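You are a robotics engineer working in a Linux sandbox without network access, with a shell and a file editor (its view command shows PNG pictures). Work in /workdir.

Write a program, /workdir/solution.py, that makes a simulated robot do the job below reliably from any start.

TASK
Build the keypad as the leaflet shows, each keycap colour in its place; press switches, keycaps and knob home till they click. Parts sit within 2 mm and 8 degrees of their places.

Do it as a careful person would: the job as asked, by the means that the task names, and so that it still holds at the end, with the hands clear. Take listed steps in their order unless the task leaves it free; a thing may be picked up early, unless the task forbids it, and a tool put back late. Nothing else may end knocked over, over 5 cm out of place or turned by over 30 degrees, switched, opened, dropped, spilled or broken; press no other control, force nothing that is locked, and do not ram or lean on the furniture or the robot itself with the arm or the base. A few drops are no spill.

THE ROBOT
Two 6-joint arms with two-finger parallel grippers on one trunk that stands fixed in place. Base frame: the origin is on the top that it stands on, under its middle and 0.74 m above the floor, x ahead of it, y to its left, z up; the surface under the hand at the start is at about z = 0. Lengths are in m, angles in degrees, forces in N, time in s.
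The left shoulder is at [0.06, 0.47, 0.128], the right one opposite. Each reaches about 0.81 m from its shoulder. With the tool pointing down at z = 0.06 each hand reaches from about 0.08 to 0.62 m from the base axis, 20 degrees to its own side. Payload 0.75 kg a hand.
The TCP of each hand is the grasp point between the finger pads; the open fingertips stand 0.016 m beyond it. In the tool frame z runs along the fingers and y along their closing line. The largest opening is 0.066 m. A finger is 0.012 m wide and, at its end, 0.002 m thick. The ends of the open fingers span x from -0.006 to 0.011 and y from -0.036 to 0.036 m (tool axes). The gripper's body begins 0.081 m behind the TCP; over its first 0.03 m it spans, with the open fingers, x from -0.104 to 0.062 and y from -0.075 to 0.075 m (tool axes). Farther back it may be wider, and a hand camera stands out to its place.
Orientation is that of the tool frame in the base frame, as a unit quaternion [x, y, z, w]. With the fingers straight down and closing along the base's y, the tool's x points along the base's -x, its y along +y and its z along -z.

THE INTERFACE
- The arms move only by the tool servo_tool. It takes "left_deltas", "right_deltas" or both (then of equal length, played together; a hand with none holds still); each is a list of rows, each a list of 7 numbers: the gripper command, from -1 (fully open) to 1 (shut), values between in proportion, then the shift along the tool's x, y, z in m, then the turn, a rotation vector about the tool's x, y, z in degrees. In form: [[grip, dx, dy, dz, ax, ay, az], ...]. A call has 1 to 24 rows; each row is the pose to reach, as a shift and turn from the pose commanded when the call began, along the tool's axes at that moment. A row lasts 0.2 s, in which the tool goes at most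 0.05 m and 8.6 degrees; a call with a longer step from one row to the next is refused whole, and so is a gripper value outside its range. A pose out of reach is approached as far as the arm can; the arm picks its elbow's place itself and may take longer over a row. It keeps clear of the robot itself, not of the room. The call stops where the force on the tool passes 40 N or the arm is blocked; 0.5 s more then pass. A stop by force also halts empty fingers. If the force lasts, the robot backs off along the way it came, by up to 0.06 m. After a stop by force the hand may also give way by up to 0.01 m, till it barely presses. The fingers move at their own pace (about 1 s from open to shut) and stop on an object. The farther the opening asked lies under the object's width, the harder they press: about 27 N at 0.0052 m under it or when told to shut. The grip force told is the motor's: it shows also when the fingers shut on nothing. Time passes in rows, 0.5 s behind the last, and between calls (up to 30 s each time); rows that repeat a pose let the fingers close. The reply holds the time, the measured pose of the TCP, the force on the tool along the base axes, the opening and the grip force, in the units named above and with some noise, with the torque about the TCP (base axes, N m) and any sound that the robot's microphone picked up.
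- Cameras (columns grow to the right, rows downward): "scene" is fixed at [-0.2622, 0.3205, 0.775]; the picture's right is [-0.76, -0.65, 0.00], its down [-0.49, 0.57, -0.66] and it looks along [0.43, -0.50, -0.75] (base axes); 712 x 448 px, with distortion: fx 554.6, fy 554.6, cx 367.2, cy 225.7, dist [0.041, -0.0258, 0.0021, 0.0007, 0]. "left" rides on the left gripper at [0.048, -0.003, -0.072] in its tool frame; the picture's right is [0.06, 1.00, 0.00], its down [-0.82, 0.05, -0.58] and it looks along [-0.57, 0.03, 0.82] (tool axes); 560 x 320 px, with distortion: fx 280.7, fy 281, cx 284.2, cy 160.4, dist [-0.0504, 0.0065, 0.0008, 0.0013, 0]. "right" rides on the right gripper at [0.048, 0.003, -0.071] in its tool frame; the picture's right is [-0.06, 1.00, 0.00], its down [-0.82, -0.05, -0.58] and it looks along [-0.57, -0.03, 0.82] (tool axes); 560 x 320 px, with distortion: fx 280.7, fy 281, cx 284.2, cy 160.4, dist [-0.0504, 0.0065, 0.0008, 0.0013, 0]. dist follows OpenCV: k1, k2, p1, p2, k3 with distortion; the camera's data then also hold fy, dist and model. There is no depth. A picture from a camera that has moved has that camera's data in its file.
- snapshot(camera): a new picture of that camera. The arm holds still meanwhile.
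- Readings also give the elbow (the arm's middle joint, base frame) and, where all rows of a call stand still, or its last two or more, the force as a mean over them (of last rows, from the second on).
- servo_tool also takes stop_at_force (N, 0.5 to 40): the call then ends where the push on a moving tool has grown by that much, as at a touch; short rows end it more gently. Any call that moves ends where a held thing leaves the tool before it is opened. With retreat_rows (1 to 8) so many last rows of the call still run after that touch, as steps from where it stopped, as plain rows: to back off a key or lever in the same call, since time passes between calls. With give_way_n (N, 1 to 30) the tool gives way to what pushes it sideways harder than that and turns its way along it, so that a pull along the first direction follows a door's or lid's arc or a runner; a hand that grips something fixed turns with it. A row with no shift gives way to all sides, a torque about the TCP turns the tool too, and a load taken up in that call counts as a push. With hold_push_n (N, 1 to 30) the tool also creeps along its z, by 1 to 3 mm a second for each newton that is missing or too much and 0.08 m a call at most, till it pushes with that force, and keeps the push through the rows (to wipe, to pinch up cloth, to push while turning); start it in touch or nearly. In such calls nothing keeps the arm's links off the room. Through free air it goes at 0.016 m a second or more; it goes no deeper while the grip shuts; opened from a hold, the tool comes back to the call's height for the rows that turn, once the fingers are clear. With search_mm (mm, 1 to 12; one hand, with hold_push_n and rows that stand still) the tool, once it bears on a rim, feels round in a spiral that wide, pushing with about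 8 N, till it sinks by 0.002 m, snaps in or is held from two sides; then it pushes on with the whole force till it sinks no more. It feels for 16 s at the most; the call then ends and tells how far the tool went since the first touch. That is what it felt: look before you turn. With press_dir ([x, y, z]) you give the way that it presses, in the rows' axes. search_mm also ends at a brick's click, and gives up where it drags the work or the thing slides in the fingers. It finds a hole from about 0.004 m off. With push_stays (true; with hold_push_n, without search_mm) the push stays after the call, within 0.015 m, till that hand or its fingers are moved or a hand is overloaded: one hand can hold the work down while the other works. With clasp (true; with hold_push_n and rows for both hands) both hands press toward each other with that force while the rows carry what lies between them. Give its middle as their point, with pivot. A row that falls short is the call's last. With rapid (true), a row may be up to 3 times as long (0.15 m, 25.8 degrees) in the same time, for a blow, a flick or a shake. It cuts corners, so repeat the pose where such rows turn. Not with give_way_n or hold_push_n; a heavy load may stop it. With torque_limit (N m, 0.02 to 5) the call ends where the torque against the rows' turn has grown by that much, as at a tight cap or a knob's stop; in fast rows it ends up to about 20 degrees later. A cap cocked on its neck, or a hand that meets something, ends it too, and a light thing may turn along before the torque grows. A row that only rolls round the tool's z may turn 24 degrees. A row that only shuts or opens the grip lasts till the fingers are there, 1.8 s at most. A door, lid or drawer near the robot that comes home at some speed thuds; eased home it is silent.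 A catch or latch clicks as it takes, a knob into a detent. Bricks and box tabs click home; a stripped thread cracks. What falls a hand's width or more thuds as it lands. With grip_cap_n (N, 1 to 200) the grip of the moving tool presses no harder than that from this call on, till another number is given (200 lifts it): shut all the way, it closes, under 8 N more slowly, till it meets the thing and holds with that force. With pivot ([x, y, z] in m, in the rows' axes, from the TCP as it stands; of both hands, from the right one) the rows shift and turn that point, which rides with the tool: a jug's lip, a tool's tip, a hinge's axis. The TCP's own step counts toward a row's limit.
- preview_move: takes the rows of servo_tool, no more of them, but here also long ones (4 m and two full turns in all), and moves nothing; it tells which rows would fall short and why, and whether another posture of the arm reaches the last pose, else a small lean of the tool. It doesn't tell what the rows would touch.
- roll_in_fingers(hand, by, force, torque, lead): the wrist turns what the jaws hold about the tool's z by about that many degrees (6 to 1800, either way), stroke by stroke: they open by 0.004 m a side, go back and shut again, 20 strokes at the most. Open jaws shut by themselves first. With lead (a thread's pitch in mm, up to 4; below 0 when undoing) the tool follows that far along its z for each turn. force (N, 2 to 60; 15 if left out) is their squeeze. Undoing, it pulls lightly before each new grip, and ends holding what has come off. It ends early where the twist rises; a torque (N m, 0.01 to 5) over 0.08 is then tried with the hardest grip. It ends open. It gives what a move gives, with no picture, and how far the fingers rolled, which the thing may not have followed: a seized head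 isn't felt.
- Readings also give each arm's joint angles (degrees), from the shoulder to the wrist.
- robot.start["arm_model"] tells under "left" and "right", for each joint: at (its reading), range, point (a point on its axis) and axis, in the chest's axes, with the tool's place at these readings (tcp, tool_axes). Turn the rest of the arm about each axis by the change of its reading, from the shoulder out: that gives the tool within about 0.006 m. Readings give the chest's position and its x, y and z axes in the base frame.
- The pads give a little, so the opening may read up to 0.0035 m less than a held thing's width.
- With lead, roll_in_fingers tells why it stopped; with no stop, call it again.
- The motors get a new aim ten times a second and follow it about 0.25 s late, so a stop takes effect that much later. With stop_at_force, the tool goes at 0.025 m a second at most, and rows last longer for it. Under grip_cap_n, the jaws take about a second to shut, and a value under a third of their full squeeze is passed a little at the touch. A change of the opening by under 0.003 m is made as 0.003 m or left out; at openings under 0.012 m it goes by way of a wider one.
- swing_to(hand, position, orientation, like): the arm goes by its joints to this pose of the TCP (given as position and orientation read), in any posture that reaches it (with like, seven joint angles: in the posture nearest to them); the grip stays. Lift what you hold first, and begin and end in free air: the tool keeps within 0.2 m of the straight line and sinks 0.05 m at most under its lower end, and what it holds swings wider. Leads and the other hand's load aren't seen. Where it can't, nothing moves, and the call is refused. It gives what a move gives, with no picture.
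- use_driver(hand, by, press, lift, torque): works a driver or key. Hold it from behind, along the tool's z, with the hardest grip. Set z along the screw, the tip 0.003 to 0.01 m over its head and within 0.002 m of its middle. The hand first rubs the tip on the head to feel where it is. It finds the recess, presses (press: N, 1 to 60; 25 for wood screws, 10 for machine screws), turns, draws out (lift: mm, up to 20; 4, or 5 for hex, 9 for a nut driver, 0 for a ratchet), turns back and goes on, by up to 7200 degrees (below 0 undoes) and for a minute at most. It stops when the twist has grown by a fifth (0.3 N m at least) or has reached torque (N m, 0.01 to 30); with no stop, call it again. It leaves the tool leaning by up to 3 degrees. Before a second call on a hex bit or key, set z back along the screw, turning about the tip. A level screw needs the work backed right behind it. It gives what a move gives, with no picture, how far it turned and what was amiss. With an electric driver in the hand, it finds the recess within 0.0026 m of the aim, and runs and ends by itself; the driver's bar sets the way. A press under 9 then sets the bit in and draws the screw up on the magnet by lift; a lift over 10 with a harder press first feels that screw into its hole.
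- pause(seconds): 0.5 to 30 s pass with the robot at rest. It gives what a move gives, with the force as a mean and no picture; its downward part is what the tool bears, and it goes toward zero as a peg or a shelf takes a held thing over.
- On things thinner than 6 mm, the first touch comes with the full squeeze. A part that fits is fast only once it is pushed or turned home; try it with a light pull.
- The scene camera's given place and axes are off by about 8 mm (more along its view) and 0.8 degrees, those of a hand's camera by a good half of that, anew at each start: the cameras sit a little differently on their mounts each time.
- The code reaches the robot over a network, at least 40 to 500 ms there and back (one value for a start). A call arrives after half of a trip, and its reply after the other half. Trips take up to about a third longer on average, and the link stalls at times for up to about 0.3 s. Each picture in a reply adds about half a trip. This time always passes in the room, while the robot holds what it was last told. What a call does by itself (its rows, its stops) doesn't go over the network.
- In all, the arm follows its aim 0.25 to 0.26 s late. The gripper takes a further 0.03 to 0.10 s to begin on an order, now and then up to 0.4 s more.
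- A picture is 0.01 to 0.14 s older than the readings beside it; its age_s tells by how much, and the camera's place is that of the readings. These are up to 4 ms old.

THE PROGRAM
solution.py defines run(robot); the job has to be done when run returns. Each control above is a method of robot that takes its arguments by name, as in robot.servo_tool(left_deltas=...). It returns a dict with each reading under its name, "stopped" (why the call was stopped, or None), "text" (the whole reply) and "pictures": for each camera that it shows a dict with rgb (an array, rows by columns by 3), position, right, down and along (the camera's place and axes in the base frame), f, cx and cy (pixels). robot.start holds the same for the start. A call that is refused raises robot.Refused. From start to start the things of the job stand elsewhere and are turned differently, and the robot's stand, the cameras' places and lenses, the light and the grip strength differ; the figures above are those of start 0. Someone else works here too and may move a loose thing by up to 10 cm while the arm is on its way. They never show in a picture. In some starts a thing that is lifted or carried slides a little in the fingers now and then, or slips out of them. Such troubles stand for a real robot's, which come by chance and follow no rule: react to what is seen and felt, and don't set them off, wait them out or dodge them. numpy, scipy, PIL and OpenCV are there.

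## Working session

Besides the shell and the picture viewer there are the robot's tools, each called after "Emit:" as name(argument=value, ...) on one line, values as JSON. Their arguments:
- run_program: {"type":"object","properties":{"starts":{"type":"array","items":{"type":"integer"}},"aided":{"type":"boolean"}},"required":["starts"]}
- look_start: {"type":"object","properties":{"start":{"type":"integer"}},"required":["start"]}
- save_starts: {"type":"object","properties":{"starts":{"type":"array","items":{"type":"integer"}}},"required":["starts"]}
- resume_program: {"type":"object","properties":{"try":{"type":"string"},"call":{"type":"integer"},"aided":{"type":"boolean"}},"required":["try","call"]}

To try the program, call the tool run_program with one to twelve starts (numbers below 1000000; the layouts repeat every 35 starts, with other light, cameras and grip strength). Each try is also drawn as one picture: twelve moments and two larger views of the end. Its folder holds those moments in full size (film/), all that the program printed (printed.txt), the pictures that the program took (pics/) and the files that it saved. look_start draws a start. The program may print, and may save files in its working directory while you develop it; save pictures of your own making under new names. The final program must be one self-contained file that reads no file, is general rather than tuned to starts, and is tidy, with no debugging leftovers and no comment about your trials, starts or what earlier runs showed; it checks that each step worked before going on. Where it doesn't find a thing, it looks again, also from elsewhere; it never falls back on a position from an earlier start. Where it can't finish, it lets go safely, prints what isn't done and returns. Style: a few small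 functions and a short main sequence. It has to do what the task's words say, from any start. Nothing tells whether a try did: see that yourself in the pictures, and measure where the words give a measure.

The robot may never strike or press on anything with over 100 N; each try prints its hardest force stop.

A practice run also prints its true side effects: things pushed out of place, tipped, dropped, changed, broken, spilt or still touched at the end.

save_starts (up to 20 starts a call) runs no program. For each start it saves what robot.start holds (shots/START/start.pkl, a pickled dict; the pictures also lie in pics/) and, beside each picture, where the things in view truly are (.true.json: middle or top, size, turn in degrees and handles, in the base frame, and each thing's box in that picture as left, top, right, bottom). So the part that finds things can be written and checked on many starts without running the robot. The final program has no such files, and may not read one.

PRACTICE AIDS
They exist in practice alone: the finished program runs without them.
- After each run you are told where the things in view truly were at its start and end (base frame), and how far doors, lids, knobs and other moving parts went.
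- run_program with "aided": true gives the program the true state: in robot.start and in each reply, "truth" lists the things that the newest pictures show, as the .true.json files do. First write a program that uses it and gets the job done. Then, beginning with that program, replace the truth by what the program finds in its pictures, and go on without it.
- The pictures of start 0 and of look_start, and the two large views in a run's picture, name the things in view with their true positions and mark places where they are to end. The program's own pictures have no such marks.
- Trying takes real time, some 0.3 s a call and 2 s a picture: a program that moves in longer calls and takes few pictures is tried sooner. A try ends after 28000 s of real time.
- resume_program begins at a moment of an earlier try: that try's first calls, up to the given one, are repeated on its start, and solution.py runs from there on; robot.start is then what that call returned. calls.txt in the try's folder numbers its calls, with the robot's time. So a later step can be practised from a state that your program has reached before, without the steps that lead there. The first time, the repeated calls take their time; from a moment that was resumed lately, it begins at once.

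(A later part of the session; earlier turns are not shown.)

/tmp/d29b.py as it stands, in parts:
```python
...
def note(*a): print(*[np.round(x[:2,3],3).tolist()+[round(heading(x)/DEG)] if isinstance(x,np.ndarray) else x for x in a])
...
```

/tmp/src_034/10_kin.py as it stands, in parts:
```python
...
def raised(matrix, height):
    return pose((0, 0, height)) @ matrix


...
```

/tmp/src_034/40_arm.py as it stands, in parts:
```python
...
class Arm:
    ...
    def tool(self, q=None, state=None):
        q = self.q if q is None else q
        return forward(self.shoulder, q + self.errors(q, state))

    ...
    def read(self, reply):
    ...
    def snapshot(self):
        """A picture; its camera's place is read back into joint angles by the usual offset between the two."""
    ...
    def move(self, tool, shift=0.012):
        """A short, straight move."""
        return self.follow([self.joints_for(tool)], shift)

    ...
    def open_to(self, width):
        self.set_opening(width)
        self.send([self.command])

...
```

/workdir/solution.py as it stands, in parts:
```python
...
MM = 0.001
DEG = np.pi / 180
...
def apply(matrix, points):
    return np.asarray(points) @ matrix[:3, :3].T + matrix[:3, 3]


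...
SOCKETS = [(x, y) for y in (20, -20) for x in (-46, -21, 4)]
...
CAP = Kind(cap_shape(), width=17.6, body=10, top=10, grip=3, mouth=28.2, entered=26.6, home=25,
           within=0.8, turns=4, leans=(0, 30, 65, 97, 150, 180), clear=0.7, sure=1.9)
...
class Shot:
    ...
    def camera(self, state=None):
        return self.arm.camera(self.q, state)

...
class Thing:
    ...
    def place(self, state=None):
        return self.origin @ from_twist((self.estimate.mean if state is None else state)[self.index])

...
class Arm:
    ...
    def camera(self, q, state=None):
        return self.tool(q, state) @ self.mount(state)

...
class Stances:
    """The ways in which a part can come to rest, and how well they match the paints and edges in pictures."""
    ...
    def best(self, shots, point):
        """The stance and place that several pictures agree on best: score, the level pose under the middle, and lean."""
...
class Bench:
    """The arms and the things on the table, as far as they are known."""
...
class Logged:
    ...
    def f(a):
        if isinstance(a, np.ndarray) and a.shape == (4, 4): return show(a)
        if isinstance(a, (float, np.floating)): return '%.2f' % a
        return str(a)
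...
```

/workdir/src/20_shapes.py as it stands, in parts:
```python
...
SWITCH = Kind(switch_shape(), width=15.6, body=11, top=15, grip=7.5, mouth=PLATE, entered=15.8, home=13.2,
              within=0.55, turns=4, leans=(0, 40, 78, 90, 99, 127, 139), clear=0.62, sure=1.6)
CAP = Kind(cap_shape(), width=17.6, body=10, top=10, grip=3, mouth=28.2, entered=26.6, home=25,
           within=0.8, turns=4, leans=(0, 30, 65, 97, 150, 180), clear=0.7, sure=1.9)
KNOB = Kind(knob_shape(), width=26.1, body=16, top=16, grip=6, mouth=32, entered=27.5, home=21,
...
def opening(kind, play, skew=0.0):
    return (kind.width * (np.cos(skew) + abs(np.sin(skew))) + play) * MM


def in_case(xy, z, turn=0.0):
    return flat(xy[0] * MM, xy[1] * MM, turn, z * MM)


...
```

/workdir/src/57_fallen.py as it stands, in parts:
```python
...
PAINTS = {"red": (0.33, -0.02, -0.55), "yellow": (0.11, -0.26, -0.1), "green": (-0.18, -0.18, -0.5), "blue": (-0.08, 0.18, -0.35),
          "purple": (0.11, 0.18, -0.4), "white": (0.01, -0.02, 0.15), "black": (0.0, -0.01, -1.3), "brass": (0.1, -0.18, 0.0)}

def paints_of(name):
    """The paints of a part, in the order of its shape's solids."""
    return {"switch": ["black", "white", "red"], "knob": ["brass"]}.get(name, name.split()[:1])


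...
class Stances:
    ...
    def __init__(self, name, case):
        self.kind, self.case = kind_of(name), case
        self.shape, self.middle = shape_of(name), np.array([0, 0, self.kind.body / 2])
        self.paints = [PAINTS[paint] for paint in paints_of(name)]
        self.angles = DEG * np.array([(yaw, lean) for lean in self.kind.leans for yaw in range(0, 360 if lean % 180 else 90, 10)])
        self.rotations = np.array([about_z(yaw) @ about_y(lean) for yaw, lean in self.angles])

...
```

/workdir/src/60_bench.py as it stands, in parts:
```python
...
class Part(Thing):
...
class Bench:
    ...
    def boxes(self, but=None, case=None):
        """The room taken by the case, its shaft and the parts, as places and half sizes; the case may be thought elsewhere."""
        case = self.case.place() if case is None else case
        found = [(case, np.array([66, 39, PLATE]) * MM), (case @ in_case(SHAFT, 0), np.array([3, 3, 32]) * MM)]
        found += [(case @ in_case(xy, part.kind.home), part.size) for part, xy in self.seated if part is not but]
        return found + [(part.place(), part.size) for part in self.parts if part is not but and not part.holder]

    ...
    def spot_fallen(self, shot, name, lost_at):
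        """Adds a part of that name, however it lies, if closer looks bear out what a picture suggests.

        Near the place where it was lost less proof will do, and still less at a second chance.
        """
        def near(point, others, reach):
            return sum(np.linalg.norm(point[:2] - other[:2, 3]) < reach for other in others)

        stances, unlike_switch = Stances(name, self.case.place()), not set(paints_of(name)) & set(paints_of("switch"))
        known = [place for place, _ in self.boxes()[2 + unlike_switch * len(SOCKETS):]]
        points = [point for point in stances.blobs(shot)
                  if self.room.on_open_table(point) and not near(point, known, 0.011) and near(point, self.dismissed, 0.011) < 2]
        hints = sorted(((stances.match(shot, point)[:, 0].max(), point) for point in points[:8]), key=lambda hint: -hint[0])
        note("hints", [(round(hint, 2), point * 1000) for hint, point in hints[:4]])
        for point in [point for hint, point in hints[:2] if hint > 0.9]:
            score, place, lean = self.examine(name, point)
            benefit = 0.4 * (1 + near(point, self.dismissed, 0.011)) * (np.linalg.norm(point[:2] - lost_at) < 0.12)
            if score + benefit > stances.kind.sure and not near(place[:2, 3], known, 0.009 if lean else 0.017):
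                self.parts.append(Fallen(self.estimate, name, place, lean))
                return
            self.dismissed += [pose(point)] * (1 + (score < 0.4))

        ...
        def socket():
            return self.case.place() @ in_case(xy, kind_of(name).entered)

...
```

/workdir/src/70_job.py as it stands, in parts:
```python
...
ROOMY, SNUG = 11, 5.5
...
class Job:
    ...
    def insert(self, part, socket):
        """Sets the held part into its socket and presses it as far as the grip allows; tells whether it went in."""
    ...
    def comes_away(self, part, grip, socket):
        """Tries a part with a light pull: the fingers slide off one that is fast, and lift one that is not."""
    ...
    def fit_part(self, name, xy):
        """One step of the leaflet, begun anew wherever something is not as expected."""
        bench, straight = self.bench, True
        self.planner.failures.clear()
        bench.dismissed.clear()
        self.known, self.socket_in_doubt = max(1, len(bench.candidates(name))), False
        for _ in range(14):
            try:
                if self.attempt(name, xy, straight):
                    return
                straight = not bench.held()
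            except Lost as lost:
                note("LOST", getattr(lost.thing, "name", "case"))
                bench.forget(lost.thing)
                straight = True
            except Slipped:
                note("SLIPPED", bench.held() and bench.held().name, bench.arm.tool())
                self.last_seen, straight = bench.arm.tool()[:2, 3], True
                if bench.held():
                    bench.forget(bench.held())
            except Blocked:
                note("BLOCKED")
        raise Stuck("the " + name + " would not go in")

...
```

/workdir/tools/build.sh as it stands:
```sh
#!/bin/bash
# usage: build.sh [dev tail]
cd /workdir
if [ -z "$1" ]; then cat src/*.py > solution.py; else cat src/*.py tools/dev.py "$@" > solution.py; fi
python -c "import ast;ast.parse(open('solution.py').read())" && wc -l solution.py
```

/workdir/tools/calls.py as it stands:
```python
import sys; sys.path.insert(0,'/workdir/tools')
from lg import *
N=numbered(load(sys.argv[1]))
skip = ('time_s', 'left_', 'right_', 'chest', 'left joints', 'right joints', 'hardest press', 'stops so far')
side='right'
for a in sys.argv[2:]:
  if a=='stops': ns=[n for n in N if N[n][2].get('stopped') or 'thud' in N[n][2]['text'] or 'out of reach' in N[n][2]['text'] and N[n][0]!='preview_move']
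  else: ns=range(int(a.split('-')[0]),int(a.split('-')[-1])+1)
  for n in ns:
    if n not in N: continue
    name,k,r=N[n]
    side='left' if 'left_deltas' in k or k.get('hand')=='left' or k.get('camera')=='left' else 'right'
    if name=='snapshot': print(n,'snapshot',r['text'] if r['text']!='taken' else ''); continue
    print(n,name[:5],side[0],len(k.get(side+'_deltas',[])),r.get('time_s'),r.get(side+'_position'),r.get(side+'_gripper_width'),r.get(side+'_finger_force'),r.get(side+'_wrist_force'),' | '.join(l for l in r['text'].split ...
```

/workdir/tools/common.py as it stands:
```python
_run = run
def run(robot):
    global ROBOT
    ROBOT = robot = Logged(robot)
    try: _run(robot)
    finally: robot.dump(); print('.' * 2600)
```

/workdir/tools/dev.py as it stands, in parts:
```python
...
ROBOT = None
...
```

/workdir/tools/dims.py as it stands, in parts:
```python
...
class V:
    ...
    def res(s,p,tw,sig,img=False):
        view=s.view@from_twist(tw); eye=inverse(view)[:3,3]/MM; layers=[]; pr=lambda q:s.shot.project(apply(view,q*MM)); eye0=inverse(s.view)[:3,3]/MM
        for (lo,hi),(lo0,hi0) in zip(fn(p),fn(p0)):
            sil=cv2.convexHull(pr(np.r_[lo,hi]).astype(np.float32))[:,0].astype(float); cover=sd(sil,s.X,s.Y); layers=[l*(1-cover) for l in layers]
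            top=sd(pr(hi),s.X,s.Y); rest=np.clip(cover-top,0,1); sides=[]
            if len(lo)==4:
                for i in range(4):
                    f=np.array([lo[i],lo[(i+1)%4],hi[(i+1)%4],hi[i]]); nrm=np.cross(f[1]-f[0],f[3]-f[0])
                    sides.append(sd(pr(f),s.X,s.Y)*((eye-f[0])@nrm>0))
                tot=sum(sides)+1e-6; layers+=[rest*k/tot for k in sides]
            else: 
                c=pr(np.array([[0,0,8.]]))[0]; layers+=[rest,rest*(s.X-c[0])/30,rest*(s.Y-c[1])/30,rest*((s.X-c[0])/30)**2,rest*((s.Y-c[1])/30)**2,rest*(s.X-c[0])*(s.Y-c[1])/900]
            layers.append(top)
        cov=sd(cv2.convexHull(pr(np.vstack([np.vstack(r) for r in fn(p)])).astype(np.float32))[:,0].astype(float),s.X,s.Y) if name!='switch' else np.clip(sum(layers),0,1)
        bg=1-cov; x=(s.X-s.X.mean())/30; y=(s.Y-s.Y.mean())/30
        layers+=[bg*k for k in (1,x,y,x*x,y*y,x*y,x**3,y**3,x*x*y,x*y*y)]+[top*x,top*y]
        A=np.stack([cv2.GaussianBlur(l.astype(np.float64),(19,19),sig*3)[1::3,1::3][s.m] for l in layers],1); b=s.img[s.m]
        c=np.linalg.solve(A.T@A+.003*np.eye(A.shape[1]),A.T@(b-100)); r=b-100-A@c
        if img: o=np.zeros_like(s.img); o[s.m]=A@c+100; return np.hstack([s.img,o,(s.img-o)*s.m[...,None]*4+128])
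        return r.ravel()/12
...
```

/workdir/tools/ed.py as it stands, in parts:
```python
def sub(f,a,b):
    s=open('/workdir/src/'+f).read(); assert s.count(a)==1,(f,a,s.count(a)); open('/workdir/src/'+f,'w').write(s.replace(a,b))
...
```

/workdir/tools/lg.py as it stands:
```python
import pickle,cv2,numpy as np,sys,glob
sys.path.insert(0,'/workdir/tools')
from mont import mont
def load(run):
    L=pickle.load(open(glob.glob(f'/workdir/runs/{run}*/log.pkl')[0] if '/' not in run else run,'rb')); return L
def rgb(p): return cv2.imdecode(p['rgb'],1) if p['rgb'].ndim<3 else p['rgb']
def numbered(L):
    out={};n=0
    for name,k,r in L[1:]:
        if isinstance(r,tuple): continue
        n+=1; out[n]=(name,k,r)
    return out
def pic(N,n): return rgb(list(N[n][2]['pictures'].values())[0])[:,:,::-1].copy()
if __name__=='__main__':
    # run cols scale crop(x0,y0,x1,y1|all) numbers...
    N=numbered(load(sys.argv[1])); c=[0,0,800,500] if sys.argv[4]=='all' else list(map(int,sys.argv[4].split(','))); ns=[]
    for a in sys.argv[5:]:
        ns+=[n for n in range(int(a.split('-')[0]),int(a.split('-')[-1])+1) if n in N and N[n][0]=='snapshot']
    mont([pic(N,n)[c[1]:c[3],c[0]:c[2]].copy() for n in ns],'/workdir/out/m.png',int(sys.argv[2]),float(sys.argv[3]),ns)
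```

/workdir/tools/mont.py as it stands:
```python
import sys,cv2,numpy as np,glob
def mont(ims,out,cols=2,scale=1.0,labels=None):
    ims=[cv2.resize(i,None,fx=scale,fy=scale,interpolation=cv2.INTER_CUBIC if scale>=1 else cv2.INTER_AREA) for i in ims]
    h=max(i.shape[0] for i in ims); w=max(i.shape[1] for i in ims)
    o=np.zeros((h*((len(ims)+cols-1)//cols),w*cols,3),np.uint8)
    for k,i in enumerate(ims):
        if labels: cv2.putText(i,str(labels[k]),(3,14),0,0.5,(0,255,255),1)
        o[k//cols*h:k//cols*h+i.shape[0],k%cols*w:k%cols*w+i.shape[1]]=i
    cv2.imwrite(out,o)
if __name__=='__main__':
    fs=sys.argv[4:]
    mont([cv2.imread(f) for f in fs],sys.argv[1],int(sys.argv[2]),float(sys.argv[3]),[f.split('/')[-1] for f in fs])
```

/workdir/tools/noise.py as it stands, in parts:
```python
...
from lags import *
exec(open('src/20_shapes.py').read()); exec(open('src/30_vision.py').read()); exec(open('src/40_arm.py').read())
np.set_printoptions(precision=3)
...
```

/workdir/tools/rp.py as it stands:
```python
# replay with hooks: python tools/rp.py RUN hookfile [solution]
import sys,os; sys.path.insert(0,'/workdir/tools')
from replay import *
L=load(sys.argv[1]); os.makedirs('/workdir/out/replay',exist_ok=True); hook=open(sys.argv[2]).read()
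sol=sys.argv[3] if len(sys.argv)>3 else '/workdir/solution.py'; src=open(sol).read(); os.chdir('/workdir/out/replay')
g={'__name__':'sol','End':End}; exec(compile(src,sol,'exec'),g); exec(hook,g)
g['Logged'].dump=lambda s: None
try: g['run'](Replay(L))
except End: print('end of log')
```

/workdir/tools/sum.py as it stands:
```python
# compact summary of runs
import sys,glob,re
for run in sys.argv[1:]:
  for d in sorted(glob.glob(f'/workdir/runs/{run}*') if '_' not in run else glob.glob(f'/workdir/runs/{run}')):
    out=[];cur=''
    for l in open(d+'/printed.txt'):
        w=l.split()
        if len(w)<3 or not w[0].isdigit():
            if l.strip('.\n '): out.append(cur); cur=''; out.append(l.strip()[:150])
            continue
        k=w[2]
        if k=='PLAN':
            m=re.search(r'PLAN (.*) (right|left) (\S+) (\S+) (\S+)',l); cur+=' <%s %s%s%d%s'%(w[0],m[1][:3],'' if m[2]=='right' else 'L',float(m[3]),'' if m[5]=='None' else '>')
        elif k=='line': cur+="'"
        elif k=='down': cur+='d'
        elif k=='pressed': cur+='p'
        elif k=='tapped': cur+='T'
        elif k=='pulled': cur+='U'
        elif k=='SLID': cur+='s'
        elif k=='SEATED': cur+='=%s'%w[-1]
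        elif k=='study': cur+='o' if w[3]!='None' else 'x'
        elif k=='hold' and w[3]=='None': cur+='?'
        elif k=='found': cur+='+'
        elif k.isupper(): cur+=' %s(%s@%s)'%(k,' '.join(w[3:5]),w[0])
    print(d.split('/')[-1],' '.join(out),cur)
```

```bash
cd /workdir && python tools/calls.py 035_start29 1185-1196 | cut -c1-300; grep -il 'pull' runs/0[01]*/printed.txt; grep -ih 'pull' runs/0[01]*/printed.txt | cut -c1-200 | head -20
```

```text
1185 servo r 3 1704.5 [0.1125, -0.2853, 0.0481] 0.0009 0.1 [-1.5, -0.9, 6.8] stopped in row 3 (right hand): the force on the tool passed its limit at 44 N (the readings are from after the stop); the commanded pose is now the measured one
1186 servo r 1 1705.5 [0.1124, -0.2854, 0.0486] 0.0009 0.0 [0.5, -0.1, 1.4] 
1187 servo r 1 1706.5 [0.1125, -0.2853, 0.0487] 0.0009 0.1 [0.1, -0.8, 0.3] 
1188 servo r 4 1708.1 [0.1148, -0.2839, 0.0695] 0.0009 0.2 [-0.8, 1.7, -9.2] 
1189 servo r 1 1709.3 [0.1155, -0.2837, 0.0707] 0.0228 0.0 [3.1, 2.5, -6.4] 
1190 snapshot 
1191 servo r 9 1712.7 [0.1147, -0.2822, 0.0487] 0.0228 0.0 [1.7, 1.1, 5.6] 
1192 servo r 8 1715.1 [0.1132, -0.2841, 0.0415] 0.0228 0.1 [0.0, 0.1, 6.7] 
1193 servo r 1 1716.1 [0.1132, -0.2842, 0.0414] 0.0228 0.1 [0.9, 2.9, -1.0] 
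1194 servo r 1 1717.5 [0.1133, -0.2841, 0.0414] 0.0171 3.0 [0.0, 3.0, 0.8] 
1195 servo r 13 1721.0 [0.1142, -0.2831, 0.0617] 0.0171 3.2 [2.5, 3.3, -7.1] 
1196 servo r 1 1722.2 [0.1137, -0.2832, 0.0625] 0.0231 0.1 [2.9, 3.4, -7.2] 
```

```bash
cd /workdir && cat > tools/pulltest.py <<'E'
_press_home = Job.press_home
def press_home(self, part, grip, xy, socket, clicked):
    ok = _press_home(self, part, grip, xy, socket, clicked); arm = grip.arm
    if ok and len(self.bench.seated) in (1, 6, 7, 13):
        p = Part(self.bench.estimate, part.name, socket(13), 1); self.bench.parts.append(p)
        away = self.comes_away(p, grip, socket); arm.snapshot()
        note('PULLTEST', p.name, away, [(t['name'], t['centre']) for t in ROBOT.last.get('truth', []) if 'case' in t['name']])
        if away: arm.move(raised(arm.tool(), -0.019))
        arm.open_to(opening(p.kind, SNUG)); arm.move(raised(arm.tool(), 0.028)); self.bench.parts.remove(p)
    return ok
Job.press_home = press_home
E
tools/build.sh tools/drop3.py tools/pulltest.py tools/common.py
```

```text
2035 solution.py
```

Emit:
run_program(starts=[12,31,4], aided=true)

```text
start 12: the program ran to its end; ended at 1932 s after 1329 calls; force stops 0; side effects: none; picture: runs/036_start12/film.png
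truly, at the start (base frame, m): keypad case middle [0.404, -0.307, 0.016], turned 102.0 degrees; key switch middle [0.249, -0.22, 0.008], turned 45.0 degrees; red keycap middle [0.294, -0.482, 0.005], turned -144.0 degrees; key switch middle [0.303, -0.189, 0.008], turned 77.0 degrees; yellow keycap middle [0.379, -0.086, 0.005], turned 126.0 degrees; key switch middle [0.301, 0.086, 0.008], turned 127.0 degrees; green keycap middle [0.251, -0.486, 0.005], turned 119.0 degrees; key switch middle [0.439, 0.089, 0.008], turned 50.0 degrees; blue keycap middle [0.278, -0.35, 0.005], turned -14.0 degrees; key switch middle [0.294, 0.132, 0.008], turned -172.0 degrees; white keycap middle [0.16, -0.108, 0.005], turned -40.0 degrees; key switch middle [0.287, -0.097, 0.008], turned 86.0 degrees; purple keycap middle [0.355, -0.189, 0.005], turned -174.0 degrees; volume knob middle [0.178, -0.277, 0.008], turned -80.0 degrees; gold cover plate middle [0.423, 0.46, 0.014], turned -88.0 degrees; cover rest middle [0.423, 0.46, 0.006], turned -90.0 degrees
truly, at the end (base frame, m): keypad case middle [0.403, -0.307, 0.016], turned 101.0 degrees; key switch middle [0.393, -0.356, 0.021], turned 11.0 degrees; red keycap middle [0.393, -0.356, 0.03], turned -168.0 degrees; key switch middle [0.383, -0.307, 0.021], turned 101.0 degrees; yellow keycap middle [0.388, -0.332, 0.03], turned 12.0 degrees; key switch middle [0.427, -0.324, 0.021], turned -78.0 degrees; green keycap middle [0.383, -0.307, 0.03], turned -167.0 degrees; key switch middle [0.422, -0.299, 0.021], turned -168.0 degrees; blue keycap middle [0.432, -0.348, 0.03], turned 9.0 degrees; key switch middle [0.432, -0.348, 0.021], turned -169.0 degrees; white keycap middle [0.427, -0.324, 0.03], turned -169.0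 degrees; key switch middle [0.388, -0.332, 0.021], turned 11.0 degrees; purple keycap middle [0.422, -0.299, 0.03], turned -78.0 degrees; volume knob middle [0.405, -0.264, 0.029], turned 10.0 degrees; gold cover plate middle [0.423, 0.46, 0.014], turned -88.0 degrees; cover rest middle [0.423, 0.46, 0.006], turned -90.0 degrees
....................................................................................................................................................................................................................................................................................................................................................................................................................................................................................................................................................................................................................................................................................................................................................................................................................................................................................................................................................................................................................................................................................................................................................................................................................................................................................................................................................................................................................................................................................................................................................................................................................................................................................................................................................................................................................................................................................................................................................................................................................................................................................................................................................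...............................................................................................................................................................................................................................................................................................................................................................................................................................................

start 31: the program ran to its end; ended at 1967 s after 1311 calls; force stops 0; side effects: none; picture: runs/036_start31/film.png
truly, at the start (base frame, m): keypad case middle [0.281, -0.107, 0.016], turned -127.0 degrees; key switch middle [0.37, -0.237, 0.008], turned -53.0 degrees; red keycap middle [0.394, -0.432, 0.005], turned -4.0 degrees; key switch middle [0.362, 0.046, 0.008], turned -109.0 degrees; yellow keycap middle [0.218, 0.046, 0.005], turned 38.0 degrees; key switch middle [0.289, 0.129, 0.008], turned -159.0 degrees; green keycap middle [0.395, -0.047, 0.005], turned 37.0 degrees; key switch middle [0.448, -0.24, 0.008], turned 158.0 degrees; blue keycap middle [0.438, -0.45, 0.005], turned -47.0 degrees; key switch middle [0.328, 0.124, 0.008], turned -139.0 degrees; white keycap middle [0.408, -0.249, 0.005], turned 96.0 degrees; key switch middle [0.115, 0.019, 0.008], turned -1.0 degrees; purple keycap middle [0.139, -0.174, 0.005], turned 65.0 degrees; volume knob middle [0.293, -0.229, 0.008], turned -163.0 degrees; blue timer module middle [0.333, 0.21, 0.006], turned -82.0 degrees; red power module middle [0.273, 0.21, 0.008], turned -96.0 degrees
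truly, at the end (base frame, m): keypad case middle [0.28, -0.107, 0.016], turned -126.0 degrees; key switch middle [0.324, -0.081, 0.022], turned -36.0 degrees; red keycap middle [0.314, -0.09, 0.027], turned -126.0 degrees; key switch middle [0.294, -0.122, 0.021], turned 54.0 degrees; yellow keycap middle [0.31, -0.106, 0.033], turned 52.0 degrees; key switch middle [0.291, -0.058, 0.021], turned -36.0 degrees; green keycap middle [0.294, -0.122, 0.03], turned 54.0 degrees; key switch middle [0.309, -0.103, 0.024], turned 145.0 degrees; blue keycap middle [0.292, -0.057, 0.03], turned 55.0 degrees; key switch middle [0.277, -0.078, 0.021], turned 54.0 degrees; white keycap middle [0.277, -0.078, 0.03], turned -126.0 degrees; key switch middle [0.262, -0.098, 0.021], turned 55.0 degrees; purple keycap middle [0.262, -0.098, 0.03], turned 56.0 degrees; volume knob middle [0.248, -0.134, 0.029], turned 150.0 degrees; clock base middle [0.303, 0.46, 0.024], turned -90.0 degrees; gold cover plate middle [0.423, 0.46, 0.014], turned -88.0 degrees
..........................................................................................................................................................................................................................................................................................................................................................................................................................................................................................................................................................................................................................................................................................................................................................................................................................................................................................................................................................................................................................................................................................................................................................................................................................................................................................................................................................................................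.........................................................................................................................................................................................................................................................................................................................................................................................................................................................................................................................................................................................................................................................................................................................................................................................................................................................................................................................................................................................................................................................................................................................................................................................................

start 4: the program ran to its end; ended at 1647 s after 1109 calls; force stops 1, the hardest at 40 N; side effects: none; picture: runs/036_start4/film.png
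truly, at the start (base frame, m): keypad case middle [0.245, -0.143, 0.016], turned -174.0 degrees; key switch middle [0.145, -0.132, 0.008], turned 104.0 degrees; red keycap middle [0.371, -0.085, 0.005], turned 107.0 degrees; key switch middle [0.442, -0.039, 0.008], turned -109.0 degrees; yellow keycap middle [0.386, -0.3, 0.005], turned 136.0 degrees; key switch middle [0.332, 0.159, 0.008], turned 39.0 degrees; green keycap middle [0.236, -0.267, 0.005], turned 65.0 degrees; key switch middle [0.318, 0.067, 0.008], turned 138.0 degrees; blue keycap middle [0.346, -0.157, 0.005], turned -160.0 degrees; key switch middle [0.178, -0.009, 0.008], turned 60.0 degrees; white keycap middle [0.367, -0.236, 0.005], turned -140.0 degrees; key switch middle [0.256, -0.042, 0.008], turned -96.0 degrees; purple keycap middle [0.445, -0.288, 0.005], turned 18.0 degrees; volume knob middle [0.379, -0.426, 0.008], turned 175.0 degrees; red power module middle [0.273, 0.26, 0.008], turned -96.0 degrees; blue timer module middle [0.333, 0.26, 0.006], turned -82.0 degrees
truly, at the end (base frame, m): keypad case middle [0.245, -0.141, 0.016], turned -176.0 degrees; key switch middle [0.265, -0.119, 0.021], turned 4.0 degrees; red keycap middle [0.292, -0.157, 0.03], turned -176.0 degrees; key switch middle [0.243, -0.161, 0.021], turned 94.0 degrees; yellow keycap middle [0.268, -0.159, 0.03], turned 96.0 degrees; key switch middle [0.24, -0.121, 0.021], turned -176.0 degrees; green keycap middle [0.243, -0.161, 0.03], turned 6.0 degrees; key switch middle [0.268, -0.159, 0.021], turned 4.0 degrees; blue keycap middle [0.29, -0.117, 0.03], turned -85.0 degrees; key switch middle [0.29, -0.117, 0.021], turned 94.0 degrees; white keycap middle [0.265, -0.119, 0.03], turned -174.0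 degrees; key switch middle [0.292, -0.157, 0.021], turned -176.0 degrees; purple keycap middle [0.24, -0.121, 0.03], turned -85.0 degrees; volume knob middle [0.203, -0.134, 0.029], turned 7.0 degrees; keypad leaflet middle [0.611, -0.116, 0.133], turned -93.0 degrees
..................................................................................................................................................................................................................................................................................................................................................................................................................................................................................................................................................................................................................................................................................................................................................................................................................................................................................................................................................................................................................................................................................................................................................................................................................................................................................................................................................................................................................................................................................................................................................................................................................................................................................................................................................................................................................................................................................................................................................................................................................................................................................................................................................................................................................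.................................................................................................................................................................................................................................................................................................................................................................................
```

```bash
cd /workdir; sed -i "s/        elif k=='found'/        elif k=='SOCKET': cur+='S'\n        elif k=='DROP': cur+=' DROP@%s'%w[0]\n        elif k=='stance': cur+='e'\n        elif k=='found'/" tools/sum.py; python tools/sum.py 036 | cut -c1-2500; grep -h 'PULLTEST\|pulled' runs/036*/printed.txt
```

```text
036_start12  oooo+++++++++++++ <67 swi0''''''d=1'U PULLTEST(switch False@105) <107 swi0'' DROP@128 SLIPPED(switch [@128)Se RESCUE(switch right@149)'SS+ <179 swi-8''d=1 <209 swi0'''''dp=1 <243 swi-22'''' DROP@273 SLIPPED(switch [@273)SSe RESCUE(switch right@302)'+ <325 swi0'''dp=1 <354 swi-15''' DROP@389 SLIPPED(switch [@389)S'T=0 <406 swi29'''dp=1'U PULLTEST(switch False@446) <448 red0''' DROP@472 SLIPPED(red keycap@472)S'T''U <502 red-8>SS <518 red-8''dp=1'U PULLTEST(red keycap@558) <560 yel0'' DROP@581 SLIPPED(yellow keycap@581)SSe RESCUE(yellow keycap@609)'e RESCUE(yellow keycap@648)'+ <678 yel-8'''dp=1 <708 gre0'' DROP@727 SLIPPED(green keycap@727)S'T=0 <754 blu0'' DROP@773 SLIPPED(blue keycap@773)S'T=0 <796 whi-8'' DROP@815 SLIPPED(white keycap@815)SSe RESCUE(white keycap@840)'SS+ <890 whi0''dp=1 <918 pur0'' DROP@937 SLIPPED(purple keycap@937)SSe RESCUE(purple keycap@965)'+ <990 pur-8'''dp=1 <1019 kno0''' DROP@1040 SLIPPED(knob [@1040)SSe RESCUE(knob right@1069)'e RESCUE(knob right@1125)'e RESCUE(knob right@1158)'''e RESCUE(knob right@1218)''e RESCUE(knob right@1253)'+ <1283 kno-8''''dp=1''U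 PULLTEST(knob False@1323)
036_start31  oooo++++++++++++ <67 swi0'''dp=1'U PULLTEST(switch False@103) <105 swi0'' DROP@126 SLIPPED(switch [@126)S'T=0 <143 swi-8''''dp=1 <175 swiL-8ooooo' SLIPPED(switch [288.88@224)Se RESCUE(switch left@246)''SS++ <284 swiL0'''''''dp=1 <322 swi0'' DROP@344 SLIPPED(switch [278.77@344)S'T=0 <361 swi-22'''dsp''''d'dp=1'U PULLTEST(switch False@423) <425 red0'' DROP@446 SLIPPED(red keycap@446)SS STUCK(the red@483) <484 yel0'' DROP@504 SLIPPED(yellow keycap@504)S''T'''U <538 yel-8>SS <560 yel-8''''dp=1'''''U PULLTEST(yellow keycap@608) <611 gre0'' DROP@630 SLIPPED(green keycap@630)S'T=0 <653 blu0'' LOST(case@669)ooo <681 blu0 LOST(case@684)ooo <696 blu1>SS <713 blu-8' LOST(case@729)ooo <741 blu-6 LOST(case@746)ooo <758 blu-6>SS <787 blu8' LOST(case@810)sooo <822 blu6 LOST(case@825)ooo <837 blu7>SS <854 blu-15' LOST(case@868)ooo <880 blu-14' DROP@889 SLIPPED(blue keycap@889)S''''T LOST(case@919)ooxoxoxooS LOST(case@944)oooS LOST(case@969) STUCK(the blue@969)ooo <982 whi0'' DROP@1002 SLIPPED(white keycap@1002)Se RESCUE(white keycap@1024)'SS+ <1067 whi-8'''dp=1 <1097 pur0'' DROP@1116 SLIPPED(purple keycap@1116) LOST(case@1122)xoxoxxxxooxoxoooox LOST(case@1164)oxoxooooxS'T=0 <1206 kno0''' DROP@1227 SLIPPED(knob [@1227)Se RESCUE(knob right@1242)'SS+ <1278 kno-8's''dsp=1
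036_start4  oooo+++++++++++++ <65 swi0 LOST(switch@71)+ <75 swi0''dp=1'U PULLTEST(switch False@110) <112 swi0'' DROP@133 SLIPPED(switch [@133)Se RESCUE(switch right@155)'SS+ <198 swi-8'''''dp=1 <231 swi-8'''''dp=1 <277 swi0'' DROP@296 SLIPPED(switch [@296)S'T=0 <315 swi0'' DROP@334 SLIPPED(switch [@334)S'T=0 <350 swiL-15ooooo'''d'''''d''dp''''''T=0''U PULLTEST(switch False@458) <460 red0'''' DROP@488 SLIPPED(red keycap@488)SSe RESCUE(red keycap@517)'e RESCUE(red keycap@563)'''+ <590 red-8'''dp=1'U PULLTEST(red keycap@626) <628 yel0'' DROP@649 SLIPPED(yellow keycap@649)S'T=0 <670 gre0'' DROP@689 SLIPPED(green keycap@689)S'T=0 <709 blu0''' DROP@730 SLIPPED(blue keycap@730)S''T'U <760 blu-8>SS <789 blu-8''''dp=1 <820 whi0'' DROP@839 SLIPPED(white keycap@839)S'T=0 <860 pur0'' DROP@879 SLIPPED(purple keycap@879)SSe RESCUE(purple keycap@908)'+ <931 pur-8''dp=1 <958 kno0'' DROP@977 SLIPPED(knob [@977)SSe RESCUE(knob right@1006)' LOST(knob@1020)e RESCUE(knob right@1040)''+ <1065 kno-8'''dp=1''U PULLTEST(knob False@1103)
 104  154.9 pulled 14.10 0.00 False
 105  154.9 PULLTEST switch False [('keypad case', [0.404, -0.307, 0.016])]
 445  639.0 pulled 14.30 0.00 False
 446  639.0 PULLTEST switch False [('keypad case', [0.403, -0.307, 0.016])]
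 502  727.8 pulled 16.50 16.50 True
 557  809.8 pulled 16.60 0.00 False
 558  809.8 PULLTEST red keycap False [('keypad case', [0.403, -0.307, 0.016])]
1322 1923.0 pulled 25.80 8.10 False
1323 1923.0 PULLTEST knob False [('keypad case', [0.403, -0.307, 0.016])]
 102  153.4 pulled 14.30 0.00 False
 103  153.4 PULLTEST switch False [('keypad case', [0.281, -0.107, 0.016])]
 422  636.4 pulled 14.30 0.00 False
 423  636.4 PULLTEST switch False [('keypad case', [0.28, -0.106, 0.016])]
 538  813.9 pulled 16.50 16.50 True
 607  917.4 pulled 17.40 17.40 True
 608  917.4 PULLTEST yellow keycap True [('keypad case', [0.28, -0.107, 0.016])]
 109  164.2 pulled 14.30 0.00 False
 110  164.2 PULLTEST switch False [('keypad case', [0.245, -0.143, 0.016])]
 457  678.9 pulled 15.10 0.00 False
 458  678.9 PULLTEST switch False [('keypad case', [0.245, -0.142, 0.016])]
 625  927.0 pulled 16.50 0.60 False
 626  927.0 PULLTEST red keycap False [('keypad case', [0.245, -0.142, 0.016])]
 760 1135.8 pulled 17.10 17.10 True
1102 1636.6 pulled 25.80 7.80 False
1103 1636.6 PULLTEST knob False [('keypad case', [0.245, -0.141, 0.016])]
```

```bash
cd /workdir && grep -v '^\.\.\.' runs/036_start31/printed.txt | awk '$1>=120 && $1<=143 || $1>=446 && $1<=483' | sed 's/np.float64//g; s/np.int64//g; s/array//g; s/  */ /g'| cut -c1-200; cat > /tmp/t.py <<'E'
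import sys; sys.path.insert(0,'/workdir/tools')
from lg import *
N=numbered(load(sys.argv[1])); last={}
for n,(name,k,r) in N.items():
    for t in r.get('truth',[]) if name=='snapshot' else []:
        c=np.array(t['centre'])
        for i,p in enumerate([(0.324,-0.081),(0.309,-0.103)]):
            if 'switch' in t['name'] and np.linalg.norm(c[:2]-p)<0.006:
                v=(round(c[2],4),t.get('tilt'))
                if last.get(i)!=v: print(n,i,t['centre'],t.get('tilt'),t.get('turn')); last[i]=v
E
python /tmp/t.py 036_start31 | head -40; python tools/lg.py 036_start31 3 1.5 130,0,430,200 132 136 148 452 455 461
```

```text
 121 178.2 hold 0.81 [ 0.59 -0.11 -0.65] rpy [ 0. 0.17 -0.44] 14.00
 121 178.2 case 0.97 153 [ 0.37 0.13 -0.65]
 123 180.6 hold 0.93 [ 0.63 -0.09 -0.56] rpy [ 0.03 -0.05 -0.53] 13.40
 123 180.6 case 0.83 132 [-0.16 -0.1 0.1 ]
 125 184.3 line [0.32 0.1 0.94]
 126 185.7 DROP switch [-0.01 0.13] 2.00
 126 185.7 SLIPPED switch [ 316.18 -106.57 47.26] rpy [-179.98 -0.14 -127.61]
 132 195.4 case 0.89 326 [1.34 0.12 0.04]
 132 195.4 SOCKET ((0.93), (88), 'switch', ([ 0.04, 0.04, -0.78, -0.13, 0.38, -0.1 ])) ((0.95), (92), 'switch', ([ 0.32, 0.05, -1.15, 0.18, -0.15, -0.09]))
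 136 203.3 case 0.78 165 [-1.12 0.01 0.14]
 139 209.3 line [-0.2 0.5 -0.1]
 140 212.0 tapped 1 [-0.43 0.49 0.53] rpy [-0.17 -0.22 0.05]
 143 215.7 SEATED switch 0
 143 215.7 PLAN switch right -8.00 0.89 None 0.00
 446 671.3 DROP red keycap [-1.06 -2.09] 2.00
 446 671.3 SLIPPED red keycap [322.31 -82.33 52.6 ] rpy [-179.97 0.99 -125.92]
 452 680.8 case 0.84 479 [ 1.13 -0.14 0.48]
 452 680.8 SOCKET ((0.44), (52), None, ([-0.16, -0.68, 0.55, 0.3 , -2.6 , 2.33])) ((0.42), (58), None, ([-0.22, -1.25, 1. , -7.4 , -4.86, -3.75]))
 455 685.1 case 0.81 363 [ 0.17 -0.45 0.05]
 455 685.1 SOCKET ((0.37), (41), 'red keycap', ([-0.17, 0.22, 0.16, -0.39, -1.69, 1.13])) ((0.38), (43), 'red keycap', ([-0.26, 0.72, 1.83, -5.49, -3.01, 0.45]))
 458 689.7 hints []
 461 694.2 hints []
 471 704.2 hints []
 474 708.0 hints []
 477 711.8 hints []
 480 716.4 hints []
 483 720.2 hints []
 483 720.2 STUCK the red keycap was not found
81 0 [0.323, -0.085, 0.051] 1 None
83 0 [0.324, -0.081, 0.036] 0 None
89 0 [0.324, -0.082, 0.023] 0 None
93 0 [0.324, -0.082, 0.021] 0 None
121 1 [0.309, -0.105, 0.054] 0 None
123 1 [0.309, -0.1, 0.035] 1 None
132 1 [0.309, -0.102, 0.022] 0 None
147 1 [0.309, -0.102, 0.021] 0 None
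529 0 [0.324, -0.081, 0.022] 0 None
584 0 [0.324, -0.081, 0.022] 1 None
584 1 [0.309, -0.101, 0.021] 1 None
590 0 [0.324, -0.081, 0.022] 3 None
594 0 [0.324, -0.081, 0.022] 0 None
594 1 [0.309, -0.102, 0.022] 1 None
608 1 [0.309, -0.102, 0.041] 2 None
614 1 [0.309, -0.103, 0.024] 21 None
656 1 [0.309, -0.103, 0.024] 20 None
```

View /workdir/out/m.png

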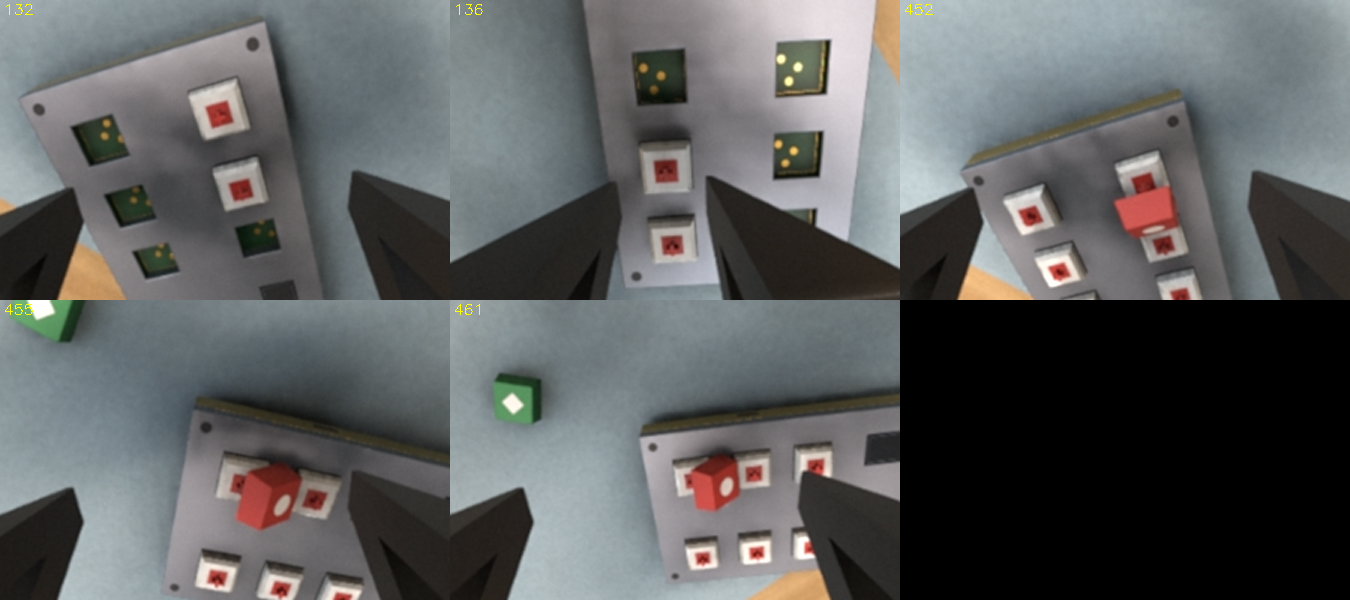

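```bash
cd /workdir && cat > /tmp/h.py <<'E'
_ex=Bench.examine; _la=Bench.look_again; SH=[]
def la(self,*v):
    s=_la(self,*v); cam=s.camera(); f=copy(s); f.camera=lambda state=None,cam=cam: cam; SH.append(f); return s
Bench.look_again=la
_note=note
def note(*a):
    if a[0] in('stance','X'): _note(*a)
def ex(self,name,point):
    r=_ex(self,name,point)
    if 'keycap' in name:
        shots=SH[-3:]; case=self.case.place(); capped=[xy for p,xy in self.seated if p.kind is CAP]
        for nm in ('white keycap','red keycap'):
            st=Stances(nm,case); out=[]
            for xy in [xy for xy in SOCKETS if xy not in capped][:4]:
                p=apply(case,np.r_[xy,25]*MM)
                if np.linalg.norm(p[:2]-r[1][:2,3])<0.022 or np.linalg.norm(p[:2]-point[:2])>0.05: continue
                sc,pl,lean=st.best(shots,p); out.append((round(sc,2),round(np.linalg.norm(pl[:2,3]-p[:2])*1e3),round(pl[2,3]*1e3),round(lean/DEG)))
            note('X',nm,[tuple(map(float,o)) for o in out])
    return r
Bench.examine=ex
E
(python tools/rp.py 036_start12 /tmp/h.py runs/036_start12/solution.py 2>&1 | cut -c1-200 > /tmp/o12 &  python tools/rp.py 036_start4 /tmp/h.py runs/036_start4/solution.py 2>&1 | cut -c1-200 > /tmp/o4; wait); cat /tmp/o12 /tmp/o4 | grep -v '^\.\.'
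```

```text
 149  211.9 stance switch 1.64 [ 380.16 -322.1    18.  ] rpy [ 0.  0. 10.] 0.00
 301  431.7 stance switch 2.12 [ 436.51 -340.96   18.  ] rpy [ 0.  0. 20.] 0.00
 608  876.2 stance yellow keycap 2.88 [ 328.04 -340.3     0.  ] rpy [ 0.  0. 20.] 180.00
 608  876.2 X white keycap []
 608  876.2 X red keycap []
 647  933.2 stance yellow keycap 2.02 [271.84 -99.02   0.  ] rpy [  0.   0. -90.] 97.00
 647  933.2 X white keycap []
 647  933.2 X red keycap []
 840 1218.2 stance white keycap 2.30 [ 420.7  -319.88   21.  ] rpy [  0.   0. -50.] 30.00
 840 1218.2 X white keycap [(0.78, 1.0, 18.0, 180.0)]
 840 1218.2 X red keycap [(0.04, 2.0, 18.0, 65.0)]
 964 1386.3 stance purple keycap 1.95 [ 411.03 -273.21   18.  ] rpy [  0.   0. 100.] 97.00
 964 1386.3 X white keycap []
 964 1386.3 X red keycap []
1068 1545.9 stance knob 1.55 [ 404.11 -243.76   18.  ] rpy [   0.    0. -140.] 90.00
1124 1619.3 stance knob 3.07 [272.24 -95.67   0.  ] rpy [ 0.  0. 40.] 180.00
1157 1675.2 stance knob 1.43 [268.21 -95.64   0.  ] rpy [  0.   0. 100.] 90.00
1217 1754.7 stance knob 3.06 [270.75 -99.8    0.  ] rpy [ 0.  0. 80.] 180.00
1252 1814.7 stance knob 1.42 [ 272.1  -100.89    0.  ] rpy [  0.   0. -90.] 90.00
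 155  228.6 stance switch 1.65 [ 274.41 -160.47   18.  ] rpy [0. 0. 0.] 0.00
 516  764.4 stance red keycap 2.73 [ 270.68 -144.55   18.  ] rpy [  0.   0. -70.] 150.00
 516  764.4 X white keycap [(0.83, 2.0, 18.0, 97.0), (0.48, 2.0, 18.0, 97.0), (0.91, 0.0, 15.0, 65.0)]
 516  764.4 X red keycap [(0.18, 2.0, 18.0, 97.0), (0.01, 3.0, 18.0, 65.0), (-0.02, 1.0, 18.0, 180.0)]
 562  828.6 stance red keycap 1.98 [267.66 -59.94   0.  ] rpy [  0.   0. 180.] 97.00
 562  828.6 X white keycap []
 562  828.6 X red keycap []
 907 1342.7 stance purple keycap 2.35 [ 245.84 -134.88   18.  ] rpy [  0.   0. -80.] 30.00
 907 1342.7 X white keycap []
 907 1342.7 X red keycap []
1005 1483.7 stance knob 1.55 [ 211.28 -123.35   18.  ] rpy [ 0.  0. 70.] 90.00
1039 1538.1 stance knob 1.79 [ 210.69 -118.72   18.  ] rpy [ 0.  0. 60.] 90.00
```

```bash
cd /workdir && python tools/lg.py 036_start12 3 2.5 190,60,370,200 1060-1068 1118-1124 1151-1157 1246-1252
```

```text
(no output)
```

View /workdir/out/m.png

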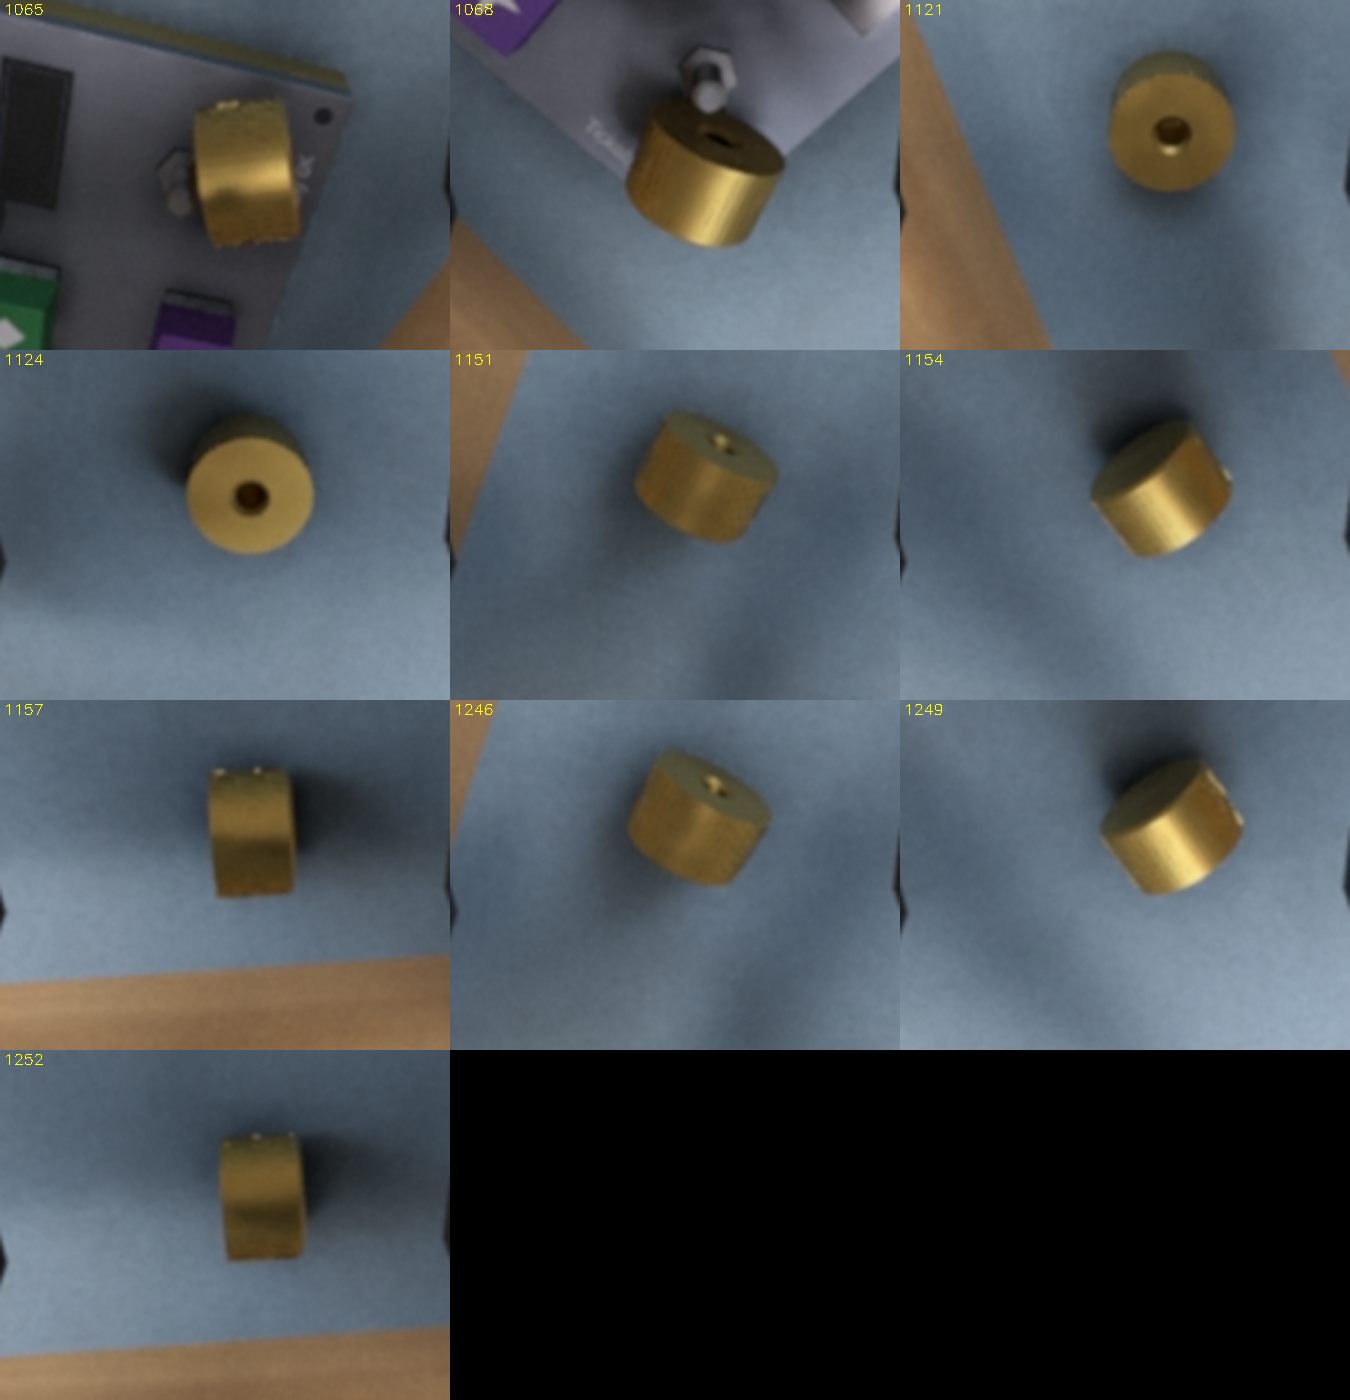

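```bash
cd /workdir && python - <<'E'
exec(open('tools/ed.py').read())
sub('20_shapes.py','clear=0.7, sure=1.9)','clear=0.7, sure=2.0)')
f='60_bench.py'
sub(f,'''        stances, unlike_switch = Stances(name, self.case.place()), not set(paints_of(name)) & set(paints_of("switch"))
        known = [place for place, _ in self.boxes()[2 + unlike_switch * len(SOCKETS):]]
''','''        stances = Stances(name, self.case.place())
        known = [part.place() for part in self.parts]
        known += [self.case.place() @ in_case(xy, 0) for part, xy in self.seated if part.kind is not SWITCH or name == "switch"]
''')
f='57_fallen.py'
sub(f,'''def paints_of(name):
    """The paints of a part, in the order of its shape's solids."""
    return {"switch": ["black", "white", "red"], "knob": ["brass"]}.get(name, name.split()[:1])
''','''def paints_of(name):
    """The paints of a part, in the order of its shape's solids."""
    return [PAINTS[paint] for paint in {"switch": ["black", "white", "red"], "knob": ["brass"]}.get(name, name.split()[:1])]
''')
sub(f,'self.paints = [PAINTS[paint] for paint in paints_of(name)]','self.paints = paints_of(name)')
sub('70_job.py','for _ in range(14):','for _ in range(22):')
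E
tools/build.sh tools/common.py
```

```text
1996 solution.py
```

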